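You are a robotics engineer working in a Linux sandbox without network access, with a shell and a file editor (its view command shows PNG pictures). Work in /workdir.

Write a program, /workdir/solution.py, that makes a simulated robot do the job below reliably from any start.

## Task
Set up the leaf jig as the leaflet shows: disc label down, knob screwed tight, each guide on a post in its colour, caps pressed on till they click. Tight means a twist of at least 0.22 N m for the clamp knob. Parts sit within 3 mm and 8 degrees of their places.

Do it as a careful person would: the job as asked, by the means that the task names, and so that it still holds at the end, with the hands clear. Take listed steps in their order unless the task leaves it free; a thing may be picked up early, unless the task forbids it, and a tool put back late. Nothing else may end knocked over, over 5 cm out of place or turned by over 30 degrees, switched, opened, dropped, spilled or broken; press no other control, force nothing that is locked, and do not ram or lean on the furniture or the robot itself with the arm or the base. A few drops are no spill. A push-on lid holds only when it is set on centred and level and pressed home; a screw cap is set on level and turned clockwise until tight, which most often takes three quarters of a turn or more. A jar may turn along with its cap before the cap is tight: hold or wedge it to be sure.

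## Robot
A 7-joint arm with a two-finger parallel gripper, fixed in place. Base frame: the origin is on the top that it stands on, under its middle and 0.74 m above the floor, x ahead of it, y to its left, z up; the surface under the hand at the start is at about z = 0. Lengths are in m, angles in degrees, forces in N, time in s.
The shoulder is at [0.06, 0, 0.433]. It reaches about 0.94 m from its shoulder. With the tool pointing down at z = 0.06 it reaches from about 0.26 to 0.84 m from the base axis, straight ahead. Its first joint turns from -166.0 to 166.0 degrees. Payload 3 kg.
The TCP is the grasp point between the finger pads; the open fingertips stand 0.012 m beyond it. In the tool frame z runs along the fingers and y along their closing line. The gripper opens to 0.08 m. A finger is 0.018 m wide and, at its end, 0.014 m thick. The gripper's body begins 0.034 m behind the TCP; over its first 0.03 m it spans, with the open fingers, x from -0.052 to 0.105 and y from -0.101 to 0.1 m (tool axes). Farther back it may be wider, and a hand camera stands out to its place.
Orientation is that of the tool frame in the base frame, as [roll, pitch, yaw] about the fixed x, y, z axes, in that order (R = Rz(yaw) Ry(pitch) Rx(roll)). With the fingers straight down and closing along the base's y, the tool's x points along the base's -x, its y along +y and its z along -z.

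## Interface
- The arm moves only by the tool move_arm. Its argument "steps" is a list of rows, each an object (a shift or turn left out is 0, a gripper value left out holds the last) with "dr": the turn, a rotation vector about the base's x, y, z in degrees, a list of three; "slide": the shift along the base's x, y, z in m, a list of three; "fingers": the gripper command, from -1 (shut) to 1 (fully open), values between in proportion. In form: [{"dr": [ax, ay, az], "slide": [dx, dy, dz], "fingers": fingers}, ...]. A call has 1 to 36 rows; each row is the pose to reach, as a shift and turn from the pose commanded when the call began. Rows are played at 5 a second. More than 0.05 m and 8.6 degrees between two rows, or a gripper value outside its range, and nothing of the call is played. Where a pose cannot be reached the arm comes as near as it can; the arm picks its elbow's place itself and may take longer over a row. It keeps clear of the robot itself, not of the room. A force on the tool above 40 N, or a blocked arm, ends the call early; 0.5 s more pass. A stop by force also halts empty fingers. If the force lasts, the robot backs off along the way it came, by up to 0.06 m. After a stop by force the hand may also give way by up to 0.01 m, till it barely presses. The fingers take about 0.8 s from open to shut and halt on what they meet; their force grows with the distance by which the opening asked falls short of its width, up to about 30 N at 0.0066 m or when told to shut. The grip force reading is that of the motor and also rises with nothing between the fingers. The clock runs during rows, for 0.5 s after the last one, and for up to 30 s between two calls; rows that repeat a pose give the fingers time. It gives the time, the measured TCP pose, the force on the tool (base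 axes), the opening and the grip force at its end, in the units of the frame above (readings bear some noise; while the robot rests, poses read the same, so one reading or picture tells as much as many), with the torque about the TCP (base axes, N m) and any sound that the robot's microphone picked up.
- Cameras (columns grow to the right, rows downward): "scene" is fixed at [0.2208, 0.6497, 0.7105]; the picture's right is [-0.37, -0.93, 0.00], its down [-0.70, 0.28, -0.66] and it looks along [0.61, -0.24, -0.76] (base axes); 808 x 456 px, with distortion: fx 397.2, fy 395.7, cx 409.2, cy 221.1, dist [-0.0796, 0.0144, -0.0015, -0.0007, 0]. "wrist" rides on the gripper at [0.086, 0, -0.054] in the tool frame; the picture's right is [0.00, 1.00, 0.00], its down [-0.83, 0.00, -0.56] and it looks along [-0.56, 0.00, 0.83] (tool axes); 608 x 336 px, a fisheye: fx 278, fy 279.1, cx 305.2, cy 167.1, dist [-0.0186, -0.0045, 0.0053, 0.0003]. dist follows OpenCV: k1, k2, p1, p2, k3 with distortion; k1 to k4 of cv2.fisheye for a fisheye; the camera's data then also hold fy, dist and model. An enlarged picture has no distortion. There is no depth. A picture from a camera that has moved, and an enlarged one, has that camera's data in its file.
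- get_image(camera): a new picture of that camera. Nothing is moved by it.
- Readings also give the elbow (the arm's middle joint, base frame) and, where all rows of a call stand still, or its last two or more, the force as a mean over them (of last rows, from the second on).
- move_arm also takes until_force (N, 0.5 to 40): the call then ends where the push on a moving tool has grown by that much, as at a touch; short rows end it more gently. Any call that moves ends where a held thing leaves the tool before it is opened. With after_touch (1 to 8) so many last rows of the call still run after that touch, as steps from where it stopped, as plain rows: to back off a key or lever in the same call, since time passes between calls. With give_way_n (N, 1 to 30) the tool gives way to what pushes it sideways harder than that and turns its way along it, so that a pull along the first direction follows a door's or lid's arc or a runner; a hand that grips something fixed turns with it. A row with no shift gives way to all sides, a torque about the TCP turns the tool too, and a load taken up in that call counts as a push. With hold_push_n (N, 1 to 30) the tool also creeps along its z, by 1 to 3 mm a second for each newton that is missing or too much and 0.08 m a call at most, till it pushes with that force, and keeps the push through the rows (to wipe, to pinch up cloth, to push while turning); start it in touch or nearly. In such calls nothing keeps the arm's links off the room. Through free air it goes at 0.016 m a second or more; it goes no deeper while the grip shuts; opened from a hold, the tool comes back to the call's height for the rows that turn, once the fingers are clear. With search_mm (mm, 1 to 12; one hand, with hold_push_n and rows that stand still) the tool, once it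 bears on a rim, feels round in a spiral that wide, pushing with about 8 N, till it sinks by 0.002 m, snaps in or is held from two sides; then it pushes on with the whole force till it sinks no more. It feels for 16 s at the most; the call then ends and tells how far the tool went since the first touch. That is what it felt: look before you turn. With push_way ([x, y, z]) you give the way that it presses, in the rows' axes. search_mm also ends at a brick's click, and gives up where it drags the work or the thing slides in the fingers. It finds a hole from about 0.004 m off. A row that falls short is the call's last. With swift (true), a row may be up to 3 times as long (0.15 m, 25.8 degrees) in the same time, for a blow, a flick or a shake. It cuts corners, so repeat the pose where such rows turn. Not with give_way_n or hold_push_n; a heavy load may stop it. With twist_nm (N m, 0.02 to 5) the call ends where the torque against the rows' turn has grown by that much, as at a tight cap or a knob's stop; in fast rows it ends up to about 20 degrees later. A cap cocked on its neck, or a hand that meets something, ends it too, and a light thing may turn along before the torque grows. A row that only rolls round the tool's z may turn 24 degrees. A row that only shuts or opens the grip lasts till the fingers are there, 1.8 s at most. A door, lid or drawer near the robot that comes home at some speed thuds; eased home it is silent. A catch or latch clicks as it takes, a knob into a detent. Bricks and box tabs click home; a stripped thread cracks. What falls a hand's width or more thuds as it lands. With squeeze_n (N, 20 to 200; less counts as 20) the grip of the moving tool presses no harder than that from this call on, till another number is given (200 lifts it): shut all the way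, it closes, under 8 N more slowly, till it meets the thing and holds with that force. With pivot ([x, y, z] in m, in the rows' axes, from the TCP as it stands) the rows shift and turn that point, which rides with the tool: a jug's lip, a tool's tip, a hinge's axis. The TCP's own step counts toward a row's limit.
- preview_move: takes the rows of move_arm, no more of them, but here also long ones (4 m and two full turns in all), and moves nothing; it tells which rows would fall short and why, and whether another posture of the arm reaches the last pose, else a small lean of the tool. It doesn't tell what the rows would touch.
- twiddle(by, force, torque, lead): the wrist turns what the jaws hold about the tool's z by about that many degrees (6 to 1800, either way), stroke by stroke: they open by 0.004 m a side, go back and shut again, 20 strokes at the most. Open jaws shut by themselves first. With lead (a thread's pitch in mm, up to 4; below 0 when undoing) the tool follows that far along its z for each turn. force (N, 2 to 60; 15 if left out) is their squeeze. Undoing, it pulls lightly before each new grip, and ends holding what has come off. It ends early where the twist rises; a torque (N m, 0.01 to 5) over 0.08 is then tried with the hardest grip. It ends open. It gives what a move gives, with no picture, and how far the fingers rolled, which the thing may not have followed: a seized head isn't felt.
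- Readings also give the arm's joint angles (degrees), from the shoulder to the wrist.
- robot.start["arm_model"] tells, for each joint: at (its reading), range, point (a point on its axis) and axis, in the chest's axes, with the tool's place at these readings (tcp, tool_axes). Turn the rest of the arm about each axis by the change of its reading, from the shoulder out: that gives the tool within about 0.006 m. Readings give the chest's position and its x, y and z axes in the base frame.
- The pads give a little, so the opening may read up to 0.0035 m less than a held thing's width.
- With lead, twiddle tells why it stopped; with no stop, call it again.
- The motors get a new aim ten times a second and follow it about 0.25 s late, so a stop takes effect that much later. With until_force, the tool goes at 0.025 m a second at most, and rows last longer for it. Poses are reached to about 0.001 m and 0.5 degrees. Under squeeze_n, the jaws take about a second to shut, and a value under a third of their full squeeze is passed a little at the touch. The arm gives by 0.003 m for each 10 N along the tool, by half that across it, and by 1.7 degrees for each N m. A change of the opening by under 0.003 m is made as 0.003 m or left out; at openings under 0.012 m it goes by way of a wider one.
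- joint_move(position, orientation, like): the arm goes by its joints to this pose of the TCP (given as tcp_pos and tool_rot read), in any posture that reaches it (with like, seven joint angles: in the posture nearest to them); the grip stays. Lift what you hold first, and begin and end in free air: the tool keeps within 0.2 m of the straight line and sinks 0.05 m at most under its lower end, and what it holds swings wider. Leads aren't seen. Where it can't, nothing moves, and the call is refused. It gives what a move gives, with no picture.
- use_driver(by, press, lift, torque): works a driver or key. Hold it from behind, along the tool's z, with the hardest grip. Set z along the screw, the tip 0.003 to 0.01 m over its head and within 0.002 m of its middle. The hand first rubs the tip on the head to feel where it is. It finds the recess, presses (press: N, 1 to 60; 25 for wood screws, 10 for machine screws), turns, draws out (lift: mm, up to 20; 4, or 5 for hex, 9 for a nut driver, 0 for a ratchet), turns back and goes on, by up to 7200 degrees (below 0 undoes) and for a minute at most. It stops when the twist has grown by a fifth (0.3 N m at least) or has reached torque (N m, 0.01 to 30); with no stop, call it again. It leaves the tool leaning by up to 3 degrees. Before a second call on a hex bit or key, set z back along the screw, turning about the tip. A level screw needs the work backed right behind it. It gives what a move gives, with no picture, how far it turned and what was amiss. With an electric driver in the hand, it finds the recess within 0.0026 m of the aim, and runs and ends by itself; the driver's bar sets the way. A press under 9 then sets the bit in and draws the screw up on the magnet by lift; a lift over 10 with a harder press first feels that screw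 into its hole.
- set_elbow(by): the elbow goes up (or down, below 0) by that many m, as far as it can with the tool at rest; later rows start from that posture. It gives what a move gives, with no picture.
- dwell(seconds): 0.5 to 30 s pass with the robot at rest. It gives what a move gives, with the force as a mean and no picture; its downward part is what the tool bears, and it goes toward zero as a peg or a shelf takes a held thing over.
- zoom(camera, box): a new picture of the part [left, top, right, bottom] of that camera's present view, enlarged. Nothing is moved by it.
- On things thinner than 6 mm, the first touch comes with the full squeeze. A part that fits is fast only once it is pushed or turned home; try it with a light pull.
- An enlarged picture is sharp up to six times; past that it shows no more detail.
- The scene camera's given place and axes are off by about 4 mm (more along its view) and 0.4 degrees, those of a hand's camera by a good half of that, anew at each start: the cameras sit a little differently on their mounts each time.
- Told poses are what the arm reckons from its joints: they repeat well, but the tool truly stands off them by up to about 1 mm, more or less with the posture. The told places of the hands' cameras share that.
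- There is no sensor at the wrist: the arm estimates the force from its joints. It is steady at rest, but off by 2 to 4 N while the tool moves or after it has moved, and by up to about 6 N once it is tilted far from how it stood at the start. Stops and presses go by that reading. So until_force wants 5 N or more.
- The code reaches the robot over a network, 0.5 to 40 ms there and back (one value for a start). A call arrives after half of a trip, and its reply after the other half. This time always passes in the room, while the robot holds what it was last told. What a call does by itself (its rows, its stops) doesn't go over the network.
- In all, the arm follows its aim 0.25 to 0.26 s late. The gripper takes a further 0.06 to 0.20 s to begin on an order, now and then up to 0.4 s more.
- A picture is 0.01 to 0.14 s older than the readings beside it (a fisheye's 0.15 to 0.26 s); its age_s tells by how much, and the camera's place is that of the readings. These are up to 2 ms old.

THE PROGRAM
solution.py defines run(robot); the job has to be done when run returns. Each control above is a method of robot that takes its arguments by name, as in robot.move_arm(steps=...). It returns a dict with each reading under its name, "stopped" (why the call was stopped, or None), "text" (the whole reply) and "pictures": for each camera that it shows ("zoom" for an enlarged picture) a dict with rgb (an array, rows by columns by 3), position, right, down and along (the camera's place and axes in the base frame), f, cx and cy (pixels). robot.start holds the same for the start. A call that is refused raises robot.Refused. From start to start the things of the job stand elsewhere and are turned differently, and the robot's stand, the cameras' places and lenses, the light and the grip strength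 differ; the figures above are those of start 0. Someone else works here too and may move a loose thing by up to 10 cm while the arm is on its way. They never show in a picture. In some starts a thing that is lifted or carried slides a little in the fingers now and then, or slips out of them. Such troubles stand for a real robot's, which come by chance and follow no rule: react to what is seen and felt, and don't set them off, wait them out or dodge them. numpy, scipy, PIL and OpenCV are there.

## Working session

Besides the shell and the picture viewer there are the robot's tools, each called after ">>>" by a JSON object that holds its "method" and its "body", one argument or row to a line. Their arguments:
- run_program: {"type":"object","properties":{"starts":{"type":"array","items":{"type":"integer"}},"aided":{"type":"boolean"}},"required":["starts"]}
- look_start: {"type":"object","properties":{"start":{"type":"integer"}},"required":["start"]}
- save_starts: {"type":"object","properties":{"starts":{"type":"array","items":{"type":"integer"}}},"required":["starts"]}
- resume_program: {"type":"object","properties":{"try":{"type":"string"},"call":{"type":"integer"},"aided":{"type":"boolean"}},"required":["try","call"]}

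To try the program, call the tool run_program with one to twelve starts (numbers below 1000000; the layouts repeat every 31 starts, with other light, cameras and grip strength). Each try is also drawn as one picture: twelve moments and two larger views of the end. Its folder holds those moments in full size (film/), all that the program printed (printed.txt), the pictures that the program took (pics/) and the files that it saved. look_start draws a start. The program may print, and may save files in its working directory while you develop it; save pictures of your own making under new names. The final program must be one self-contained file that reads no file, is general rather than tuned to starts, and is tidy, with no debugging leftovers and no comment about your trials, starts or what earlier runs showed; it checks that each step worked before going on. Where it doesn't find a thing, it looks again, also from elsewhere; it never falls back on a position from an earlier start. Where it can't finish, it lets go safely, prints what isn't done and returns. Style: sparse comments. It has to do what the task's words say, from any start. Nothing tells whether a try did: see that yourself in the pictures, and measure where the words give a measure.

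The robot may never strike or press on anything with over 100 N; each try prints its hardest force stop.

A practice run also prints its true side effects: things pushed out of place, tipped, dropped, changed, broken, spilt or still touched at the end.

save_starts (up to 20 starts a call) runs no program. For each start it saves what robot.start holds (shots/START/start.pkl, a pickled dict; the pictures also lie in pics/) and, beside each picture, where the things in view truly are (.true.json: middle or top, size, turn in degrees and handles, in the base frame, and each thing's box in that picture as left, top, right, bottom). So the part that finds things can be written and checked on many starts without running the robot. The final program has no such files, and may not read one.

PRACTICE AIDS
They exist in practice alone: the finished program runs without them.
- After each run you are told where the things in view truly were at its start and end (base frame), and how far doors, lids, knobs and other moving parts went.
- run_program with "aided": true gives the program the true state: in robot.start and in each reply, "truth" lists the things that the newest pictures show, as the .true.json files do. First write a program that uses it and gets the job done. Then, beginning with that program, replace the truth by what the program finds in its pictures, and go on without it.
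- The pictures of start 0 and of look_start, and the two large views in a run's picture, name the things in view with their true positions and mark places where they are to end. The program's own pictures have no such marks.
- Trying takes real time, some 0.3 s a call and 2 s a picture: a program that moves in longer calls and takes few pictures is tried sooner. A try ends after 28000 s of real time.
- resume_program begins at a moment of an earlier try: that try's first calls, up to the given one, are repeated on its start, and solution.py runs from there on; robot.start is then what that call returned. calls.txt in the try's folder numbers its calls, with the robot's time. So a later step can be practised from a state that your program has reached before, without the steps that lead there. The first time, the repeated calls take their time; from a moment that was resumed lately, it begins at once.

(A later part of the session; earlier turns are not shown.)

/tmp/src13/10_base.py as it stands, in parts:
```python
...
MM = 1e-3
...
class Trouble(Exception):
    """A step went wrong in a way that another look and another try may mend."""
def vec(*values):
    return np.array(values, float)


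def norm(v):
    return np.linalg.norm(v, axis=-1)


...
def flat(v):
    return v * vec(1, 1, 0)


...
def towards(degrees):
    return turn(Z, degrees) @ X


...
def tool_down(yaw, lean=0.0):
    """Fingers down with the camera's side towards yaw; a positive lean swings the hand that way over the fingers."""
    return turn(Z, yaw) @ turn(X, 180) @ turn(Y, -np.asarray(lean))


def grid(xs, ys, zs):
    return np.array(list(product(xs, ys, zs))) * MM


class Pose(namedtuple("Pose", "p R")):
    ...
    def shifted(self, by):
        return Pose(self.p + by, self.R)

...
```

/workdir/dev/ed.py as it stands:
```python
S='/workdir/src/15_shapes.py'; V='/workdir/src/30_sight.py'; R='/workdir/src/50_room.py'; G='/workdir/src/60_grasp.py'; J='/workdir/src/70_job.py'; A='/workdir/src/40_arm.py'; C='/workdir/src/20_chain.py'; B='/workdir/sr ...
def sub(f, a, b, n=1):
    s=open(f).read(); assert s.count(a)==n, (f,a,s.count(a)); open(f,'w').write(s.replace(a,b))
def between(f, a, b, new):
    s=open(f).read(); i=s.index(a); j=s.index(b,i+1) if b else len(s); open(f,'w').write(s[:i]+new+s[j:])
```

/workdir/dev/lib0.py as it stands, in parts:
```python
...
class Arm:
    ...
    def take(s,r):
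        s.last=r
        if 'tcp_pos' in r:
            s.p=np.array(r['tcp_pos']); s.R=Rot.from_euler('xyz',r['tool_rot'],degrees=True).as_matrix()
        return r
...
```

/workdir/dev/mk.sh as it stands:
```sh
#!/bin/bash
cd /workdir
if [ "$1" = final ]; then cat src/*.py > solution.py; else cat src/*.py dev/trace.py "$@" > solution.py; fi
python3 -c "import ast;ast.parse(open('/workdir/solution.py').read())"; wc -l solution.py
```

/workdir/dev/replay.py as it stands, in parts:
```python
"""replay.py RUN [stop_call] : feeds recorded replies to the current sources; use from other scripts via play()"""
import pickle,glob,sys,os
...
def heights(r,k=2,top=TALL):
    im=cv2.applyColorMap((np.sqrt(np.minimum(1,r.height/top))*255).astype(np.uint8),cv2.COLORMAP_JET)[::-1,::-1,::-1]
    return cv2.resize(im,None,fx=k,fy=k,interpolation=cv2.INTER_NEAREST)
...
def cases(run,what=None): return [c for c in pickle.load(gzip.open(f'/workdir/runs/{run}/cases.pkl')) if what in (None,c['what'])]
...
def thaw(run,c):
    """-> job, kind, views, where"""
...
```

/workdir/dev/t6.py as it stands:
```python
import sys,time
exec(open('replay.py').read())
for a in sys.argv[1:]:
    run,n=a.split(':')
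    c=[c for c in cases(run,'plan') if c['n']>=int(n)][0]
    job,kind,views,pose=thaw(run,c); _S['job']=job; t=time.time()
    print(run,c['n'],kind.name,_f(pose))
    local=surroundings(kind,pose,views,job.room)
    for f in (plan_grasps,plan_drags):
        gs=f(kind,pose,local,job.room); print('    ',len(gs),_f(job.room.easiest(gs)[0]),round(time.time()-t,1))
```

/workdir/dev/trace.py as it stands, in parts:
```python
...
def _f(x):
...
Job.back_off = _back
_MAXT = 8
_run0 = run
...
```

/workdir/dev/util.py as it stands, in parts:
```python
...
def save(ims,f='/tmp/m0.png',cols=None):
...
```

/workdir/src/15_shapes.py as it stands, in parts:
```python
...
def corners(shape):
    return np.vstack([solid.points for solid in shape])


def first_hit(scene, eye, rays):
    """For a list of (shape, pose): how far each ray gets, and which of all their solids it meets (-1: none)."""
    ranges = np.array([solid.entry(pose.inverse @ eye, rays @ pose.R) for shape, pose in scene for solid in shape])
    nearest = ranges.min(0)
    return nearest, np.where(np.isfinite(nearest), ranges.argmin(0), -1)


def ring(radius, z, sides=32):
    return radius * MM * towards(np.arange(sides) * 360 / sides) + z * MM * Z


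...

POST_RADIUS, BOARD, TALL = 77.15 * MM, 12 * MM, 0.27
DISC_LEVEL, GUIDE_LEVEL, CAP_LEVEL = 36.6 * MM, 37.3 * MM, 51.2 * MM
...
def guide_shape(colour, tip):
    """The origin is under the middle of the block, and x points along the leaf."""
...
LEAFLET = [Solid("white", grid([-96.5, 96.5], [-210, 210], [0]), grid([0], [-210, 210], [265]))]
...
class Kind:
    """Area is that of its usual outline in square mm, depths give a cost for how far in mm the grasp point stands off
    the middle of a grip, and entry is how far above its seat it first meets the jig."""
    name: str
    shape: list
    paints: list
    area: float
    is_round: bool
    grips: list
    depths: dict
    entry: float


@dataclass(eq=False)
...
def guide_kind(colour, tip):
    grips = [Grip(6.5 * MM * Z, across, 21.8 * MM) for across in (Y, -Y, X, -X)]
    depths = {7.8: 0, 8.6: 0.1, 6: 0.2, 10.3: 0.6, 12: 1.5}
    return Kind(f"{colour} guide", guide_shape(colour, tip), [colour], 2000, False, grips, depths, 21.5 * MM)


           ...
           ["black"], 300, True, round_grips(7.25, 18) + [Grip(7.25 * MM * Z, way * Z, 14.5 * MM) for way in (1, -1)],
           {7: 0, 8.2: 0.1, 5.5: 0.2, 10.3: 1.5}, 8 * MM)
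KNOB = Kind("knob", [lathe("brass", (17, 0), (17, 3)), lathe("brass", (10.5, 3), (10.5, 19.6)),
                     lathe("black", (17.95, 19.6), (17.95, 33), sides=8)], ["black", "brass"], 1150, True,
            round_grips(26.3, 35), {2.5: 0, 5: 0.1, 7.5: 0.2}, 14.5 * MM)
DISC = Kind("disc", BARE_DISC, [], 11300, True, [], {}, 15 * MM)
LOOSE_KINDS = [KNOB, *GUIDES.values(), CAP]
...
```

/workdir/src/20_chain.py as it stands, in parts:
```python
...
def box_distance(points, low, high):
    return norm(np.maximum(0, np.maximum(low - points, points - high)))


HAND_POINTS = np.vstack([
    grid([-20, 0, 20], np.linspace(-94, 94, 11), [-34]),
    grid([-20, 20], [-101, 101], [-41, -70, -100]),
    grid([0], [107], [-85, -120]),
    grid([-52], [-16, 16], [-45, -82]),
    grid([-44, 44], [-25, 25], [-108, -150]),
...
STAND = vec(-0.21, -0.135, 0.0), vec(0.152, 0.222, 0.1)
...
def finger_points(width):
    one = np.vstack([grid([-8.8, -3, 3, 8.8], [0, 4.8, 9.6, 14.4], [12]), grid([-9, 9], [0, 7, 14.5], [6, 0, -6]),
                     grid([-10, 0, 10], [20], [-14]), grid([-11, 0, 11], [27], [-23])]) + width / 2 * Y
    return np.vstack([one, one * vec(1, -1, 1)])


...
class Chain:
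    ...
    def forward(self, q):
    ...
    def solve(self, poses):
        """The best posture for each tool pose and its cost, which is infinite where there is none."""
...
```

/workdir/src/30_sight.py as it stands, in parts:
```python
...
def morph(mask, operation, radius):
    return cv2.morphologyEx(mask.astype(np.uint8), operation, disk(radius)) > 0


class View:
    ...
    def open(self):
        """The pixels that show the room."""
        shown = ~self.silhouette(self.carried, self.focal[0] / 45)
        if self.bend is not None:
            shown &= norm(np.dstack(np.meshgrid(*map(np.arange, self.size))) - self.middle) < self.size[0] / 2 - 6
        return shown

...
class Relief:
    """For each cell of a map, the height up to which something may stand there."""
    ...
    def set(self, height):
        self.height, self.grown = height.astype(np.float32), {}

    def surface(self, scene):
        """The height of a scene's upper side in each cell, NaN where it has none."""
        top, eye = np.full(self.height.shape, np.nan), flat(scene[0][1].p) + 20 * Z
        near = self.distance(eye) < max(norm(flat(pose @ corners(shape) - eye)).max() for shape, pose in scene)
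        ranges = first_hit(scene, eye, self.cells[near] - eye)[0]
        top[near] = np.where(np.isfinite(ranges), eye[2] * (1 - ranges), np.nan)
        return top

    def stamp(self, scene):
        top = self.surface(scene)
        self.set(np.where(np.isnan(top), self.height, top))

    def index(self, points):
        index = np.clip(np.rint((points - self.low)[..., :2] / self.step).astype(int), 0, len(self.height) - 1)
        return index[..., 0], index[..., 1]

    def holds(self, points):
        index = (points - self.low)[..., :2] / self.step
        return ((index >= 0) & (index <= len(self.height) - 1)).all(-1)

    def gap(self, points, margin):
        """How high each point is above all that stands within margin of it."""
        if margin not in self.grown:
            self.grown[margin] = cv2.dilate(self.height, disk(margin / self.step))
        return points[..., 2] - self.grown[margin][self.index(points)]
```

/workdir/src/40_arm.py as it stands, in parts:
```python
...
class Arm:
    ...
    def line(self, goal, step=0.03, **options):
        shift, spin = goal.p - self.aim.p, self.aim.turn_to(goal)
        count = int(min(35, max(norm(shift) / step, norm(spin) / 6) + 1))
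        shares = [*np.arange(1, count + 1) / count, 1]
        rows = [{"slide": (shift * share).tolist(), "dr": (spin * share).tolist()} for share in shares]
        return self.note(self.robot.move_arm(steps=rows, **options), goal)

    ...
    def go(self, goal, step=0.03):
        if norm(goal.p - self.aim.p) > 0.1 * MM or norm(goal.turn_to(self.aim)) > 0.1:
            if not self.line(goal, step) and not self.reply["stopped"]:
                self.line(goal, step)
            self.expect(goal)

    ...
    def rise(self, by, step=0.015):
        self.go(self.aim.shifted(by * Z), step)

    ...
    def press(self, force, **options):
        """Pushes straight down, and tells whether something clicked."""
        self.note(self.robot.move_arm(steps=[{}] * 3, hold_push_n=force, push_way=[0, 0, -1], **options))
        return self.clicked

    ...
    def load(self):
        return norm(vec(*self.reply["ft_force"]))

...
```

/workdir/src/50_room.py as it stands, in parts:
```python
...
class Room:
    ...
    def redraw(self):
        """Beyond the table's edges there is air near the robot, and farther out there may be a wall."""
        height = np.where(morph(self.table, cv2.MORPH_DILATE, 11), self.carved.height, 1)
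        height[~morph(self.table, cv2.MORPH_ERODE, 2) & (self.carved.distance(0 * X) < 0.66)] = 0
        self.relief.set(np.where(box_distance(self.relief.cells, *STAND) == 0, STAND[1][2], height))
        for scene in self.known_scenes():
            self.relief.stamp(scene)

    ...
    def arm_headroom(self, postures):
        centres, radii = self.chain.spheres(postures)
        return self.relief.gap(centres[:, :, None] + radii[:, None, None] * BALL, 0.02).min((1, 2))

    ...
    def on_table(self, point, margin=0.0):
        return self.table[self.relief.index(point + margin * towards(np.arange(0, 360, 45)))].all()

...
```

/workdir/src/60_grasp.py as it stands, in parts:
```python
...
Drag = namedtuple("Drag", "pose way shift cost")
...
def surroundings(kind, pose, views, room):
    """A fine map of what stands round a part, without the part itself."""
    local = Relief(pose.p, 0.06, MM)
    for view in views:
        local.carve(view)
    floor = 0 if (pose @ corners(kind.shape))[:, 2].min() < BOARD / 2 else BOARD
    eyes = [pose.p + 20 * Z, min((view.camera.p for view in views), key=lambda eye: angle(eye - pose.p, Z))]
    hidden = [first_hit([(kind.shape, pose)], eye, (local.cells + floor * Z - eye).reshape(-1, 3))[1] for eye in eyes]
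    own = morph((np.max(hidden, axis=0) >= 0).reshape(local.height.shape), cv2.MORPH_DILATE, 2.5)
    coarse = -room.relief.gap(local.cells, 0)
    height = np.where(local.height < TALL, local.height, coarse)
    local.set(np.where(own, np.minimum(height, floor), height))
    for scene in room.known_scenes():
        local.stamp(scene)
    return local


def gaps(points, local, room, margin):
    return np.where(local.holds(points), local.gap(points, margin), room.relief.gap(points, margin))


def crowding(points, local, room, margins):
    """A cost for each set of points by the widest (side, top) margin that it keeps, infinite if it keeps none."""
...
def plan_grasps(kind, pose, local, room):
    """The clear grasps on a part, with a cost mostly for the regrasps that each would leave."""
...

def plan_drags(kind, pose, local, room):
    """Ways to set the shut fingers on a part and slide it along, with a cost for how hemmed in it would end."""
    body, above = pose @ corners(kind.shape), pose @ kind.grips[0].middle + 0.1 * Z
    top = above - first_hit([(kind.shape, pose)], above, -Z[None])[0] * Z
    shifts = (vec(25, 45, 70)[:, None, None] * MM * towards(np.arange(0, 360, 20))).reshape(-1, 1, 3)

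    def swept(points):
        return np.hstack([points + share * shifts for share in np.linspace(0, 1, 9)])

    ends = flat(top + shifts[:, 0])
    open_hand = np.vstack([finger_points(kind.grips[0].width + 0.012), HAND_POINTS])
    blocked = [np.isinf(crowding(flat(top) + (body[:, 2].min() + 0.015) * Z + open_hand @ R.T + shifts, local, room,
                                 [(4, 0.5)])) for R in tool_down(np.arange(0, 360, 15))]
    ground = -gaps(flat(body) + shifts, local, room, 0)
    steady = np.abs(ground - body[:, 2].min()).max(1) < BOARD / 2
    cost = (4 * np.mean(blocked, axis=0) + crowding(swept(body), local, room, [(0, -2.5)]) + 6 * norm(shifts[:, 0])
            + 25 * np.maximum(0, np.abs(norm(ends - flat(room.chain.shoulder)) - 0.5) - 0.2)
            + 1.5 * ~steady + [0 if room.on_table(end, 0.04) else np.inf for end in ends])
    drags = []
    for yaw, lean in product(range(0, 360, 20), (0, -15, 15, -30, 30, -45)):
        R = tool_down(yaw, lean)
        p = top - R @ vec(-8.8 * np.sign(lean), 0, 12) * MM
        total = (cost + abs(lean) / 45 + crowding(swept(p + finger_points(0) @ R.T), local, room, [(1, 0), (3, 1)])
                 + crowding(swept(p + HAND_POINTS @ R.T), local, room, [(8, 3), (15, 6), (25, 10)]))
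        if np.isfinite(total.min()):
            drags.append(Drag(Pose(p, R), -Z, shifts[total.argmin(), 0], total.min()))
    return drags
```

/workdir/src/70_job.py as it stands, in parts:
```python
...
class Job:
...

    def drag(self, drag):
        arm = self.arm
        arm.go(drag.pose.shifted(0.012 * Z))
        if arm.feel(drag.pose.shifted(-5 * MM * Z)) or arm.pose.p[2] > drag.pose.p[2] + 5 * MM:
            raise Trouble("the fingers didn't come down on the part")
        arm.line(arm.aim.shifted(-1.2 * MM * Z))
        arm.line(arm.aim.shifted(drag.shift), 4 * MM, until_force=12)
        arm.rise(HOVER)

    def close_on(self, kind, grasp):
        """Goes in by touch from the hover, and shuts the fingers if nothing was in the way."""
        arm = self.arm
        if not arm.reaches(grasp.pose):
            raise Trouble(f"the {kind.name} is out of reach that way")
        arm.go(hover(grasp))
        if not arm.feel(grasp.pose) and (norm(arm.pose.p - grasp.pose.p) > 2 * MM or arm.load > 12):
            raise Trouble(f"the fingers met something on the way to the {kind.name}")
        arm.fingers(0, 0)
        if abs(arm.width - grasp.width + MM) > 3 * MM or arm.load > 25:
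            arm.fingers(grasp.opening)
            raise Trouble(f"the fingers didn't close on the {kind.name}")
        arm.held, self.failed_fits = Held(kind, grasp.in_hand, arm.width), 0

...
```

```bash
cd /workdir/dev && grep -h -B3 "REFUSED" ../runs/017_start{9,19}/trace.txt | cut -c1-200; grep -B12 -A3 "no clear way')" ../runs/017_start16/trace.txt | cut -c1-200 | head -40
```

```text
 686   = best_lead [114.2 -34.7  17. ] 0.0s
 686   > examine cap [114.2 -34.7  17. ]
 687    . joint_move  [504.1 -56.  270.7] F [-0.1  1.1  1.7] w 0.0307 0.0 q [ 22   0 -17 154  73  -3 -14]  
 688    REFUSED joint_move it found no way there; nothing moved
--
 605   = best_lead [113.5  52.8  17. ] 0.0s
 605   > examine cap [113.5  52.8  17. ]
 606    . joint_move  [499.  181.7 280.9] F [-2.3 -0.8 -0.4] w 0.0306 0.0 q [ -7   2  19 150 -74  -1 -23]  
 607    REFUSED joint_move it found no way there; nothing moved
--
 845   = best_lead [113.5  52.8  17. ] 0.0s
 845   > examine cap [113.5  52.8  17. ]
 846    . joint_move  [442.5 138.4 260.4] F [-1.2 -0.7  0.2] w 0.0306 0.0 q [ -7  -4  13 160 -76  -5 -59]  
 847    REFUSED joint_move it found no way there; nothing moved
 168    . joint_move  [ 35.9 552.8 164.4] F [0.8 1.4 2.6] w 0.0482 0.0 q [ 91  33   1 112   1  52 -83]  
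 169    . joint_move  [ 34.5 554.5 172.8] F [0.9 1.  1.5] w 0.0482 0.0 q [  92   26    1  126    0   28 -172]  
 174    . joint_move  [ 44.5 504.7 172.6] F [ 0.4 -1.1  2.3] w 0.0482 0.1 q [ 89  21   2 136  -3  23 -96]  
 175    . joint_move  [ 52.8 450.6 172.2] F [0.3 1.2 2.1] w 0.0482 0.0 q [ 91  15   0 146   0  18 -23]  
 179   = examine [[V,V,V],[ 37.  503.2  17. ]] 1.1s
 179   = recognise Fit(<[ 45.6 519.7  16.9] tilt 91.2@-120 x@149.7> s=0.73 sup=292) 1.2s
 179     truth clamp knob [ 0.3  0.5 -1.5] 90
 179  = find [<[ 45.6 519.7  16.9] tilt 91.2@-120 x@149.7>,[V,V,V]] 2.3s
 179  > plan knob <[ 45.6 519.7  16.9] tilt 91.2@-120 x@149.7> [V,V,V]
 179   = plan_grasps [161] 1.0s
 179  = plan [Grasp(<[ 32.  496.4  18.7] tilt 165.0@60 x@-120.2> open 49 inhand <[-25.5   0.    8.8] tilt 103.8@-0 x@-90.0> cost 6.78),[112.  41. -15. 138.   4.  -9.  38.]] 1.1s
 180  . move_arm  [ 52.8 450.6 172.1] F [0.2 1.3 2.2] w 0.0482 0.2 q   
 180 ! pick Trouble('there is no clear way')
 180 > back_off
 181 > pick knob
 181  > find knob
```

```bash
cd /workdir/dev && cat > t11.py <<'E'
exec(open('replay.py').read())
ims=[]
for a in sys.argv[1:]:
    rn,n=a.split(':')
    c=[c for c in cases(rn,'plan') if c['n']>=int(n)][0]
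    job,kind,views,pose=thaw(rn,c); _S['job']=job; room=job.room
    local=surroundings(kind,pose,views,room)
    gs=plan_grasps(kind,pose,local,room)
    print(a,_f(pose),norm(flat(pose.p-job.chain.shoulder)))
    if gs:
        q,cost=job.chain.solve([g.pose for g in gs]); hr=room.arm_headroom(q)
        for g,qq,cc,h in sorted(zip(gs,q,cost,hr),key=lambda t:t[2])[:5]:
            p=job.chain.forward(qq)[0][0]
            print('   ',_f(g.pose),round(g.cost,1),qq.round(),round(cc,1),'miss',round(norm(p-g.pose.p)/MM,1),'head',round(h/MM))
    i,j=room.relief.index(pose.p); r=Relief(pose.p,0.2,2*MM); r.set(np.where(local.holds(r.cells),-local.gap(r.cells,0),-room.relief.gap(r.cells,0))); r.stamp([(kind.shape,pose)])
    ims+=[heights(r,2)]
    ims+=[cv2.resize(views[0].rgb,(402,402))]
save(ims,cols=4)
E
python3 t11.py 017_start23:250 017_start11:280 014_start4:299 014_start6:677; python3 - <<'E'
import json,glob,numpy as np
out=[]
for f in glob.glob('/workdir/shots/*/pics/000_scene.true.json'):
    for t in (lambda d: d if isinstance(d,list) else d.get('things',d))(json.load(open(f))):
        if any(k in t['name'] for k in ('guide','cap','knob','disc')) and 'board' not in t['name']:
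            c=np.array(t.get('centre',t.get('middle'))); out.append((round(np.hypot(c[0]-.06,c[1]),3),f.split('/')[3],t['name'][:9]))
print(sorted(out)[-14:])
E
```

```text
017_start23:250 <[761.1 443.   -0. ] tilt 0.1@145 x@-44.9> 0.8294242299301965
    <[761.1 443.   14.3] tilt 179.9@-35 x@135.1> 0.3 [32. 92. -0. 26.  0. 58. 77.] inf miss 41.0 head 88
    <[764.5 439.6  16.2] tilt 135.0@135 x@135.1> 7.9 [11. 92. 38. 35.  2. 71. 62.] inf miss 94.9 head 90
    <[763.6 440.5  16.8] tilt 142.5@135 x@135.1> 7.3 [15. 91. 33. 33.  2. 71. 64.] inf miss 88.4 head 108
    <[765.4 438.8  16.9] tilt 150.0@135 x@135.1> 7.3 [22. 98. 21. 15.  6. 69. 65.] inf miss 60.5 head 124
    <[759.3 444.8  16. ] tilt 157.5@135 x@135.1> 7.7 [25. 97. 17. 15.  5. 68. 67.] inf miss 56.4 head 104
017_start11:280 <[134.5 860.1   0.6] tilt 0.8@72 x@-78.4> 0.8633066461138743
    <[134.6 860.3  14.9] tilt 179.2@-108 x@101.6> 0.0 [  84.   98.    4.   15.   -4.   64. -196.] inf miss 77.3 head 97
    <[135.6 855.5  16.9] tilt 135.0@102 x@101.2> 7.6 [  72.   98.   33.   37.  -18.    7. -208.] inf miss 28.9 head 57
    <[135.3 856.8  17.4] tilt 142.5@102 x@101.3> 7.3 [  76.   98.   24.   32.   -8.   17. -208.] inf miss 14.0 head 65
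    <[134.9 858.9  16.3] tilt 150.0@102 x@101.4> 6.9 [  77.   89.   16.   42.   -5.   25. -204.] inf miss 31.4 head 76
    <[135.4 856.3  16.6] tilt 157.5@103 x@101.5> 6.2 [  78.   95.   19.   31.  -14.   34. -199.] inf miss 26.9 head 73
014_start4:299 <[218.9 780.1  12. ] tilt 0.5@-16 x@157.0> 0.7961170135401517
    <[219.  780.1  26.3] tilt 179.5@164 x@-23.0> 0.3 [ 78.  83.   0.  41.   0.  55. -79.] inf miss 21.3 head 80
    <[214.5 782.   28.3] tilt 135.0@-23 x@-22.9> 7.6 [ 93.  98. -26.  17. -14.  78. -61.] inf miss 48.6 head 121
    <[215.7 781.5  28.8] tilt 142.5@-23 x@-22.9> 7.0 [ 91.  97. -23.  16. -11.  76. -63.] inf miss 45.5 head 137
    <[217.  780.9  29.2] tilt 150.0@-23 x@-23.0> 7.1 [ 89.  73. -25.  19.  -2.  71. -66.] inf miss 357.1 head 354
    <[221.3 779.1  28. ] tilt 157.5@-23 x@-23.0> 7.4 [ 90.  80. -15.  49.  -7.  57. -67.] inf miss 42.1 head 90
014_start6:677 <[476.7 -57.4   9.2] tilt 88.3@77 x@28.6> 0.42070667167230574
    <[481.4 -51.3  17.6] tilt 135.0@166 x@168.9> 13.3 [-10.  53.   1. 108.   4.  65.   0.] 0.0 miss 0.0 head -873
    <[478.7 -50.7  17.2] tilt 150.0@164 x@-11.8> 12.6 [  -9.   45.    1.  122.    4.   43. -180.] 0.0 miss 0.0 head -30
[(np.float64(0.8), '4', 'red arc g'), (np.float64(0.801), '0', 'black pos'), (np.float64(0.802), '1', 'black pos'), (np.float64(0.803), '2', 'red arc g'), (np.float64(0.807), '24', 'red arc g'), (np.float64(0.81), '14', 'red arc g'), (np.float64(0.82), '28', 'red arc g'), (np.float64(0.82), '4', 'black pos'), (np.float64(0.821), '30', 'red arc g'), (np.float64(0.826), '6', 'black pos'), (np.float64(0.828), '2', 'black pos'), (np.float64(0.834), '23', 'red arc g'), (np.float64(0.838), '12', 'black pos'), (np.float64(0.843), '19', 'black pos')]
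```

View /tmp/m0.png

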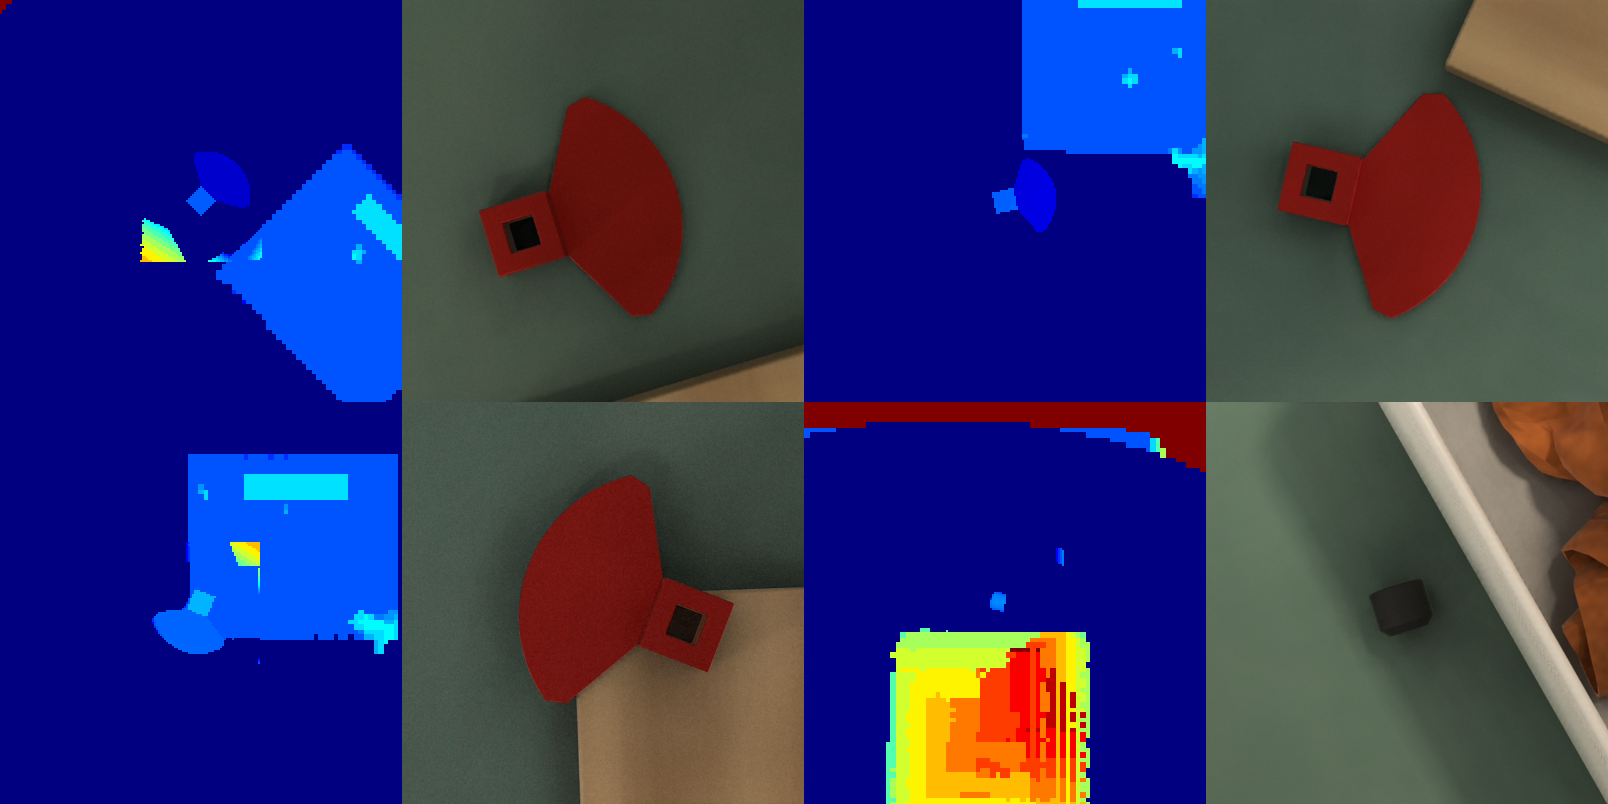

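```bash
cd /workdir && python3 - <<'E'
import json,glob,numpy as np,collections
out=collections.defaultdict(list)
for f in glob.glob('/workdir/shots/*/pics/000_*.true.json'):
    for t in (lambda d: d if isinstance(d,list) else d.get('things',d))(json.load(open(f))):
        out[t['name']].append((f.split('/')[3],t.get('centre'),t.get('size')))
for k,v in out.items(): print(k,len({a[0] for a in v}),v[0][1:], max(a[1][2] for a in v if a[1]))
E
grep -h -o "commanded pose now lies[^'\"]*" runs/017_start23/calls.txt | sort | uniq -c | head -3; python3 - <<'E'
import pickle
r=pickle.load(open('/workdir/runs/017_start23/replies.pkl','rb'))
print(r[287][2]['text'][:900])
E
```

```text
leaf jig base 31 ([0.52, 0.145, 0.029], [0.15, 0.15, 0.059]) 0.029
recordable disc 31 ([0.718, 0.247, 0.071], [0.118, 0.118, 0.001]) 0.071
red arc guide 31 ([0.684, 0.354, 0.019], [0.062, 0.075, 0.013]) 0.019
blue arc guide 31 ([0.612, 0.291, 0.019], [0.056, 0.075, 0.013]) 0.019
black post cap 31 ([0.646, 0.214, 0.019], [0.018, 0.018, 0.014]) 0.019
clamp knob 31 ([0.433, -0.051, 0.029], [0.035, 0.035, 0.033]) 0.029
leaf jig leaflet 25 ([0.658, -0.046, 0.133], [0.42, 0.193, 0.265]) 0.133
jig knob board 26 ([0.375, -0.014, 0.006], [0.21, 0.18, 0.012]) 0.006
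jig disc board 15 ([0.676, 0.292, 0.016], [0.21, 0.18, 0.032]) 0.016
orange club t-shirt 12 ([0.214, -0.265, 0.039], None) 0.039
shirt basket 9 ([0.212, -0.269, 0.033], [0.205, 0.225, 0.065]) 0.033
t: 521.4
tcp_pos: [0.759, 0.4293, 0.0273]
tool_rot: [-180.0, -30.1, 80.0]
ft_force: [1.8, 0.6, 0.6]
wrist_torque: [-0.01, 0.05, 0.25]
width: 0.0
gripper_force: 20.7
joint angles: [27.4, 89.2, 3.4, 36.9, 32.8, 39.7, 104.0]
elbow: [0.339, 0.1501, 0.3551]
joints allow a turn about the tool's z of: [10.0, -330.0]
chest position: [-0.0001, -0.0, 0.4331]
chest axes: [[1.0, 0.0, 0.0], [0.0, 1.0, 0.0], [0.0, 0.0, 1.0]]
stopped in row 4: the force on the tool changed by as much as was asked; the commanded pose now lies on the row's line, as far along as the tool got
```

```bash
cd /workdir/dev && python3 - <<'E'
exec(open('replay.py').read())
for a in ['017_start23:250']:
    rn,n=a.split(':')
    c=[c for c in cases(rn,'plan') if c['n']>=int(n)][0]
    job,kind,views,pose=thaw(rn,c); _S['job']=job; room=job.room
    local=surroundings(kind,pose,views,room)
    gs=plan_grasps(kind,pose,local,room)
    q,cost=job.chain.solve([g.pose for g in gs])
    for g,qq,cc in zip(gs,q,cost): print(_f(g.pose),round(g.cost,1),round(cc,1))
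    ch=job.chain
    for lean in (0,-15,-30,-37,-45,-55,15,30):
      for z in (0.018,0.03):
        rs=np.arange(0.75,0.88,0.003); ps=[Pose(flat(ch.shoulder)+r*towards(30)+z*Z,tool_down(30 if lean<=0 else 210,lean)) for r in rs]
        q,cost=ch.solve(ps); ok=np.isfinite(cost); print(lean,z,rs[ok].max().round(3),ok.sum(),np.flatnonzero(ok).max()+1,q[ok][-1].round(),cost[ok][-1].round(1))
E
```

```text
<[761.1 443.   14.3] tilt 179.9@-35 x@135.1> 0.3 inf
<[764.5 439.6  16.2] tilt 135.0@135 x@135.1> 7.9 inf
<[763.6 440.5  16.8] tilt 142.5@135 x@135.1> 7.3 inf
<[765.4 438.8  16.9] tilt 150.0@135 x@135.1> 7.3 inf
<[759.3 444.8  16. ] tilt 157.5@135 x@135.1> 7.7 inf
<[763.  441.1  16.4] tilt 165.0@135 x@135.1> 7.0 inf
<[761.1 443.   14.3] tilt 180.0@45 x@135.1> 0.3 inf
<[762.8 441.3  15.4] tilt 172.5@-45 x@135.1> 2.0 inf
<[759.2 444.9  16.4] tilt 165.0@-45 x@135.1> 7.0 inf
<[758.3 445.8  16. ] tilt 157.5@-45 x@135.1> 7.2 inf
<[761.7 442.4  16.9] tilt 150.0@-45 x@135.1> 8.7 inf
<[758.3 445.8  16. ] tilt 157.5@-45 x@-44.9> 7.2 inf
<[754.8 449.3  16.5] tilt 165.0@-45 x@-44.9> 9.7 inf
<[762.1 442.   16.7] tilt 172.5@135 x@-44.9> 2.9 inf
<[763.  441.1  16.4] tilt 165.0@135 x@-44.9> 6.0 inf
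<[763.9 440.2  16. ] tilt 157.5@135 x@-44.9> 6.2 inf
<[762.6 441.5  17.1] tilt 150.0@135 x@-44.9> 6.8 inf
0 0.018 0.777 10 10 [  30.   92.   -0.   27.    0.   61. -180.] 2.0
0 0.03 0.78 11 11 [  30.   90.   -0.   29.    0.   61. -180.] 1.5
-15 0.018 0.816 23 23 [  30.   91.   -0.   34.    0.   40. -180.] 1.1
-15 0.03 0.822 25 25 [  30.   93.   -0.   28.    0.   44. -180.] 1.9
-30 0.018 0.84 31 31 [  30.   93.   -0.   36.    0.   21. -180.] 1.2
-30 0.03 0.846 33 33 [  30.   93.   -0.   34.    0.   23. -180.] 1.3
-37 0.018 0.846 33 33 [  30.   96.   -0.   34.    0.   13. -180.] 1.6
-37 0.03 0.852 35 35 [  30.   96.   -0.   32.    0.   14. -180.] 1.7
-45 0.018 0.843 32 32 [  30.   96.    0.   39.    0.   -0. -180.] 1.7
-45 0.03 0.852 35 35 [  30.   98.   -0.   34.    0.    3. -180.] 1.9
-55 0.018 0.813 15 22 [ 42.  97. -18.  29. 134.  -2.  69.] 3.6
-55 0.03 0.828 21 27 [ 26.  98.  31.  39.  38. -16. 113.] 2.6
15 0.018 0.816 23 23 [30. 91. -0. 34.  0. 40. -0.] 1.1
15 0.03 0.822 25 25 [30. 93. -0. 28.  0. 44. -0.] 1.9
30 0.018 0.84 31 31 [30. 93. -0. 36.  0. 21. -0.] 1.2
30 0.03 0.846 33 33 [30. 93. -0. 34.  0. 23. -0.] 1.3
```

```bash
cd /workdir && python3 - <<'E'
exec(open('/workdir/dev/ed.py').read())
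sub(S,'POST_RADIUS, BOARD, TALL = 77.15 * MM, 12 * MM, 0.27','POST_RADIUS, BOARD, CLUTTER, TALL = 77.15 * MM, 12 * MM, 0.13, 0.27')
sub(R,'''        """Beyond the table's edges there is air near the robot, and farther out there may be a wall."""
        height = np.where(morph(self.table, cv2.MORPH_DILATE, 11), self.carved.height, 1)
''','''        """Only the leaflet is tall. Off the table there is air near the robot, and farther out there may be a wall."""
        height = self.carved.height
        if self.leaflet:
            aside = box_distance(self.leaflet.inverse @ self.carved.cells, *bounds(LEAFLET)) > 0.06
            height = np.where(aside, np.minimum(height, CLUTTER), height)
        height = np.where(morph(self.table, cv2.MORPH_DILATE, 11), height, 1)
''')
sub(S,'''def first_hit(''','''def bounds(shape):
    return corners(shape).min(0), corners(shape).max(0)


def first_hit(''')
sub(R,'''        return self.table[self.relief.index(point + margin * towards(np.arange(0, 360, 45)))].all()''',
'''        around = flat(point) + margin * towards(np.arange(0, 360, 45))
        return self.table[self.relief.index(around)].all() and box_distance(around, *STAND).min() > 0''')
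sub(G,'''    coarse = -room.relief.gap(local.cells, 0)
    height = np.where(local.height < TALL, local.height, coarse)
''','''    height = np.minimum(local.height, -room.relief.gap(local.cells, 5 * MM))
''')
sub(S,'''    """Area is that of its usual outline in square mm, depths give a cost for how far in mm the grasp point stands off
    the middle of a grip, and entry is how far above its seat it first meets the jig."""''','''    """Area is that of its usual outline in square mm, depths give a cost for how far in mm the grasp point stands off
    the middle of a grip, entry is how far above its seat it first meets the jig, and it is dragged by its spots."""''')
sub(S,'''    entry: float
''','''    entry: float
    spots: np.ndarray
''')
sub(S,'''    return Kind(f"{colour} guide", guide_shape(colour, tip), [colour], 2000, False, grips, depths, 21.5 * MM)''',
'''    spots = np.vstack([grips[0].middle, grid([33], [-22, 0, 22], [1])])
    return Kind(f"{colour} guide", guide_shape(colour, tip), [colour], 2000, False, grips, depths, 21.5 * MM, spots)''')
sub(S,'10.3: 1.5}, 8 * MM)','10.3: 1.5}, 8 * MM, grid([0], [0], [7.25]))')
sub(S,'7.5: 0.2}, 14.5 * MM)','7.5: 0.2}, 14.5 * MM, grid([0], [0], [26.3]))')
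sub(S,'{}, 15 * MM)','{}, 15 * MM, ring(35, 0, 6))')
between(G,'def plan_drags(',None,'''def touches(kind, pose):
    """Poses in which the tips of the shut fingers rest on the part, and how far each leans."""
    own, fingers = Relief(pose.p, 0.08, MM), finger_points(0)
    own.set(np.nan_to_num(own.surface([(kind.shape, pose)]), nan=-1))
    tips = fingers[:, 2] == fingers[:, 2].max()
    for spot, yaw, lean in product(pose @ kind.spots, range(0, 360, 20), (0, -15, 15, -27, 27, -38)):
        R = tool_down(yaw, lean)
        p = spot - R @ vec(-8.8 * np.sign(lean), 0, 12) * MM
        p -= own.gap(p + fingers[tips] @ R.T, MM).min() * Z
        if own.gap(p + fingers[~tips] @ R.T, 2 * MM).min() > MM:
            yield Pose(p, R), abs(lean)


def plan_drags(kind, pose, local, room):
    """Ways to slide a part along under the fingertips, with a cost for how hard it would then be to take."""
    body, middle = pose @ corners(kind.shape), flat(pose @ kind.grips[0].middle)
    shifts = (vec(20, 40, 70)[:, None, None] * MM * towards(np.arange(0, 360, 20))).reshape(-1, 1, 3)

    def swept(points):
        return np.hstack([points + share * shifts for share in np.linspace(0, 1, 9)])

    def remoteness(points):
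        return np.maximum(0, np.abs(norm(flat(points - room.chain.shoulder)) - 0.5) - 0.22)

    open_hand = np.vstack([finger_points(kind.grips[0].width + 0.012), HAND_POINTS])
    blocked = [np.isinf(crowding(middle + (body[:, 2].min() + 0.015) * Z + open_hand @ R.T + shifts, local, room,
                                 [(4, 0.5)])) for R in tool_down(np.arange(0, 360, 15))]
    steady = np.abs(gaps(flat(body) + shifts, local, room, 0) + body[:, 2].min()).max(1) < BOARD / 2
    ends = middle + shifts[:, 0]
    cost = (4 * np.mean(blocked, axis=0) + crowding(swept(body), local, room, [(0, -2.5)]) + 6 * norm(shifts[:, 0])
            + 60 * remoteness(ends) + 1.5 * ~steady + [0 if room.on_table(end, 0.04) else np.inf for end in ends])
    drags = []
    for touch, lean in touches(kind, pose):
        total = (cost + lean / 45 + crowding(swept(touch @ finger_points(0)), local, room, [(1, 0), (3, 1)])
                 + crowding(swept(touch @ HAND_POINTS), local, room, [(8, 3), (15, 6), (25, 10)])
                 + 0.2 * (touch.p[2] < body[:, 2].max() + 6 * MM))
        total[remoteness(touch.p + shifts[:, 0]) > max(0.05, remoteness(touch.p))] = np.inf
        if np.isfinite(total.min()):
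            drags.append(Drag(touch, -Z, shifts[total.argmin(), 0], total.min()))
    return drags
''')
between(J,'    def drag(self, drag):','    def close_on(','''    def drag(self, drag):
        """The arm's give turns a little too much depth into a light press."""
        arm = self.arm
        arm.go(drag.pose.shifted(0.012 * Z))
        arm.line(drag.pose.shifted(-2.5 * MM * Z), 3 * MM, until_force=20)
        if arm.reply["stopped"]:
            raise Trouble("the fingers met something before the part")
        arm.line(drag.pose.shifted(drag.shift - 2.5 * MM * Z), 4 * MM, until_force=15)
        arm.rise(0.03)

''')
E
cd dev; python3 t6.py 017_start23:250 017_start23:330 017_start11:280 014_start4:299 014_start6:677 014_start1:505 014_start2:132 014_start12:127 014_start15:518
```

```text
017_start23 280 red guide <[761.1 443.   -0. ] tilt 0.1@145 x@-44.9>
     46 Grasp(<[759.6 441.5  17.1] tilt 150.0@45 x@45.1> open 36 inhand <[-6.7  0.  15.9] tilt 150.0@0 x@90.0> cost 6.75) 0.7
     364 Drag(<[748.6 438.4  24.8] tilt 153.0@20 x@20.0> by [-37.6  13.7   0. ] cost 5.97) 6.7
017_start23 339 red guide <[763.1 444.    0.1] tilt 0.4@126 x@-44.9>
     46 Grasp(<[761.6 442.6  17.2] tilt 150.0@44 x@45.3> open 36 inhand <[-6.8 -0.  15.9] tilt 149.9@-0 x@90.0> cost 7.06) 0.7
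     365 Drag(<[750.6 439.5  24.9] tilt 153.0@20 x@-160.0> by [-37.6  13.7   0. ] cost 6.11) 6.9
017_start11 294 red guide <[134.5 860.1   0.6] tilt 0.8@72 x@-78.4>
     48 None 0.8
     347 Drag(<[126.8 810.9  17.7] tilt 142.0@120 x@120.0> by [-35.  -60.6   0. ] cost 6.60) 6.5
014_start4 299 red guide <[218.9 780.1  12. ] tilt 0.5@-16 x@157.0>
     48 Grasp(<[218.5 778.8  28.7] tilt 172.5@71 x@-113.1> open 36 inhand <[ 0.9  0.  16.7] tilt 172.4@180 x@90.0> cost 1.57) 0.8
     384 Drag(<[210.1 772.6  37.3] tilt 165.0@40 x@40.0> by [ 35.  -60.6   0. ] cost 2.26) 6.7
014_start6 677 cap <[476.7 -57.4   9.2] tilt 88.3@77 x@28.6>
     2 Grasp(<[478.7 -50.7  17.2] tilt 150.0@164 x@-11.8> open 28 inhand <[3.5 7.2 7. ] tilt 90.0@-90 x@-180.0> cost 12.62) 1.5
     6 Drag(<[489.9 -50.3  28.1] tilt 165.0@-180 x@-0.0> by [ 30.6 -25.7   0. ] cost 5.21) 2.5
014_start1 505 cap <[376.4 243.3   7.9] tilt 88.0@7 x@-82.0>
     0 None 1.3
     4 Drag(<[372.7 248.2  27.6] tilt 165.0@-20 x@160.0> by [ 3.5 19.7  0. ] cost 4.75) 2.2
014_start2 132 knob <[365.7  89.8  32.7] tilt 179.8@102 x@145.7>
     1 Grasp(<[366.2  90.9  15.9] tilt 135.0@-114 x@-114.2> open 49 inhand <[ 12.7   0.  -11. ] tilt 45.2@180 x@97.1> cost 16.23) 1.1
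     5 Drag(<[368.2 104.   47.6] tilt 142.0@-100 x@-100.0> by [53.6 45.   0. ] cost 4.26) 2.0
014_start12 127 knob <[331.1 -75.4  16.6] tilt 88.2@-136 x@-45.2>
     32 Grasp(<[312.8 -93.   19.7] tilt 157.5@-136 x@43.8> open 49 inhand <[24.6  0.  -6.8] tilt 69.3@180 x@90.0> cost 10.69) 1.3
     7 Drag(<[321.  -86.2  45.2] tilt 165.0@-140 x@40.0> by [20.  0.  0.] cost 4.25) 2.2
014_start15 518 cap <[375.4 231.8   0.3] tilt 0.4@-41 x@-111.7>
     0 None 1.3
     1 Drag(<[375.4 231.8  26.8] tilt 180.0@70 x@160.0> by [ 12.2 -68.9   0. ] cost 5.39) 2.3
```

```bash
cd /workdir && python3 - <<'E'
exec(open('/workdir/dev/ed.py').read())
sub(G,'range(0, 360, 20), (0, -15, 15, -27, 27, -38)):','range(0, 360, 15), range(-45, 37, 9)):')
sub(G,'''    drags = []
    for touch, lean in touches(kind, pose):
''','''    best = np.argsort(cost)[:36]
    shifts, cost, drags = shifts[best], cost[best], []
    for touch, lean in touches(kind, pose):
''')
E
cd dev; python3 t6.py 014_start1:505 014_start15:518 017_start11:280; python3 t11.py 014_start1:505 014_start15:518 014_start2:132 014_start12:127 >/dev/null
```

```text
014_start1 505 cap <[376.4 243.3   7.9] tilt 88.0@7 x@-82.0>
     0 None 1.3
     9 Drag(<[373.1 244.2  28.4] tilt 171.0@0 x@180.0> by [-3.5 19.7  0. ] cost 4.62) 2.8
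014_start15 518 cap <[375.4 231.8   0.3] tilt 0.4@-41 x@-111.7>
     0 None 1.3
     8 Drag(<[375.4 231.8  26.8] tilt 180.0@75 x@165.0> by [ 15.3 -12.9   0. ] cost 5.25) 2.8
017_start11 294 red guide <[134.5 860.1   0.6] tilt 0.8@72 x@-78.4>
     48 None 0.8
     706 Drag(<[119.7 811.3  15.2] tilt 162.0@90 x@90.0> by [-12.2 -68.9   0. ] cost 5.74) 9.1
```

View /tmp/m0.png

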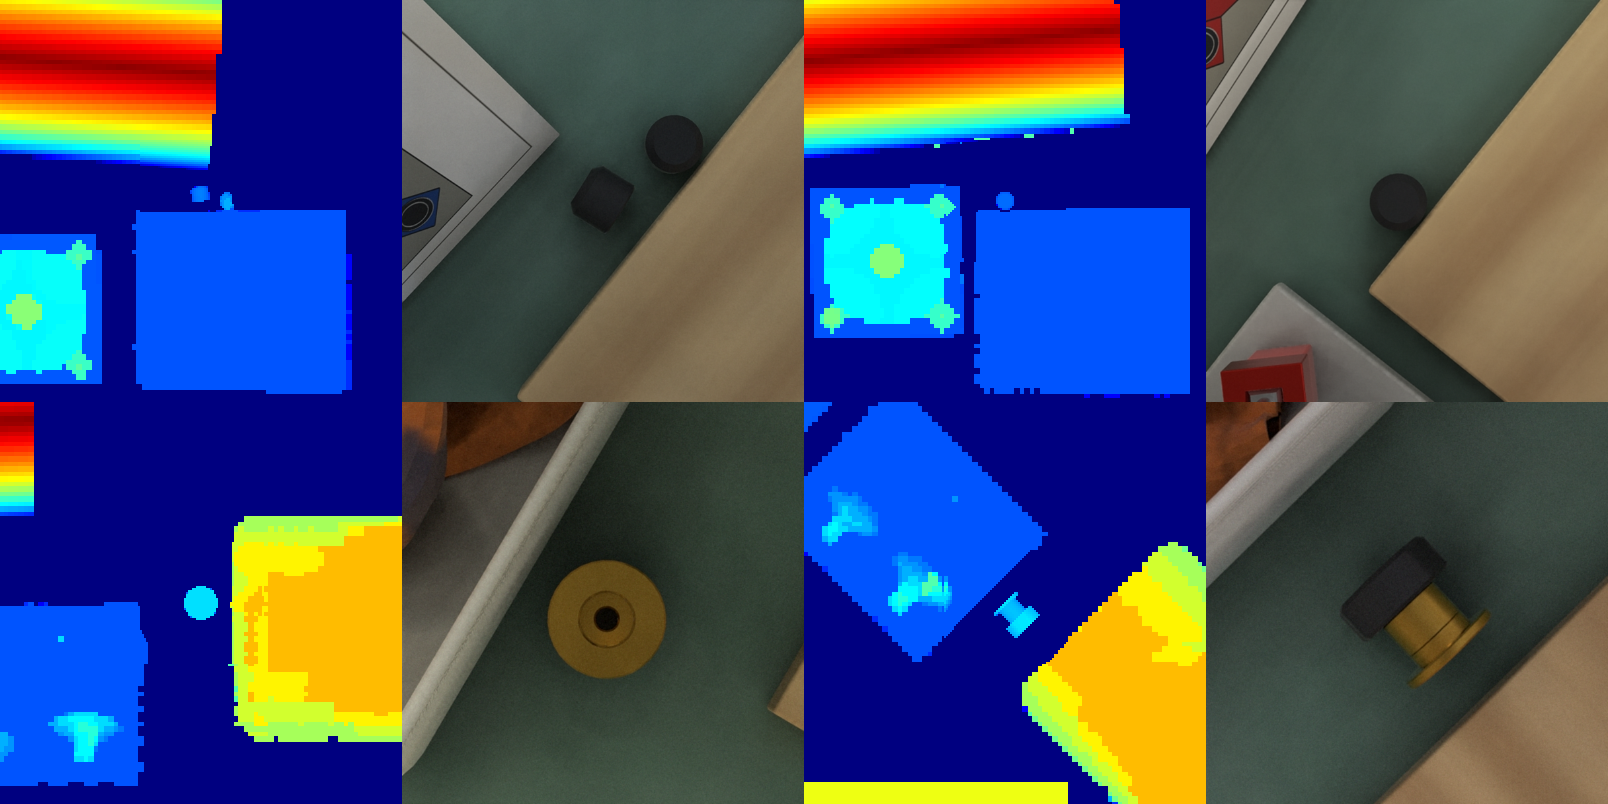

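```bash
cd /workdir && sed -i 's/^_MAXT = 8/_MAXT = 12/' dev/trace.py && dev/mk.sh
```

```text
1870 solution.py
```

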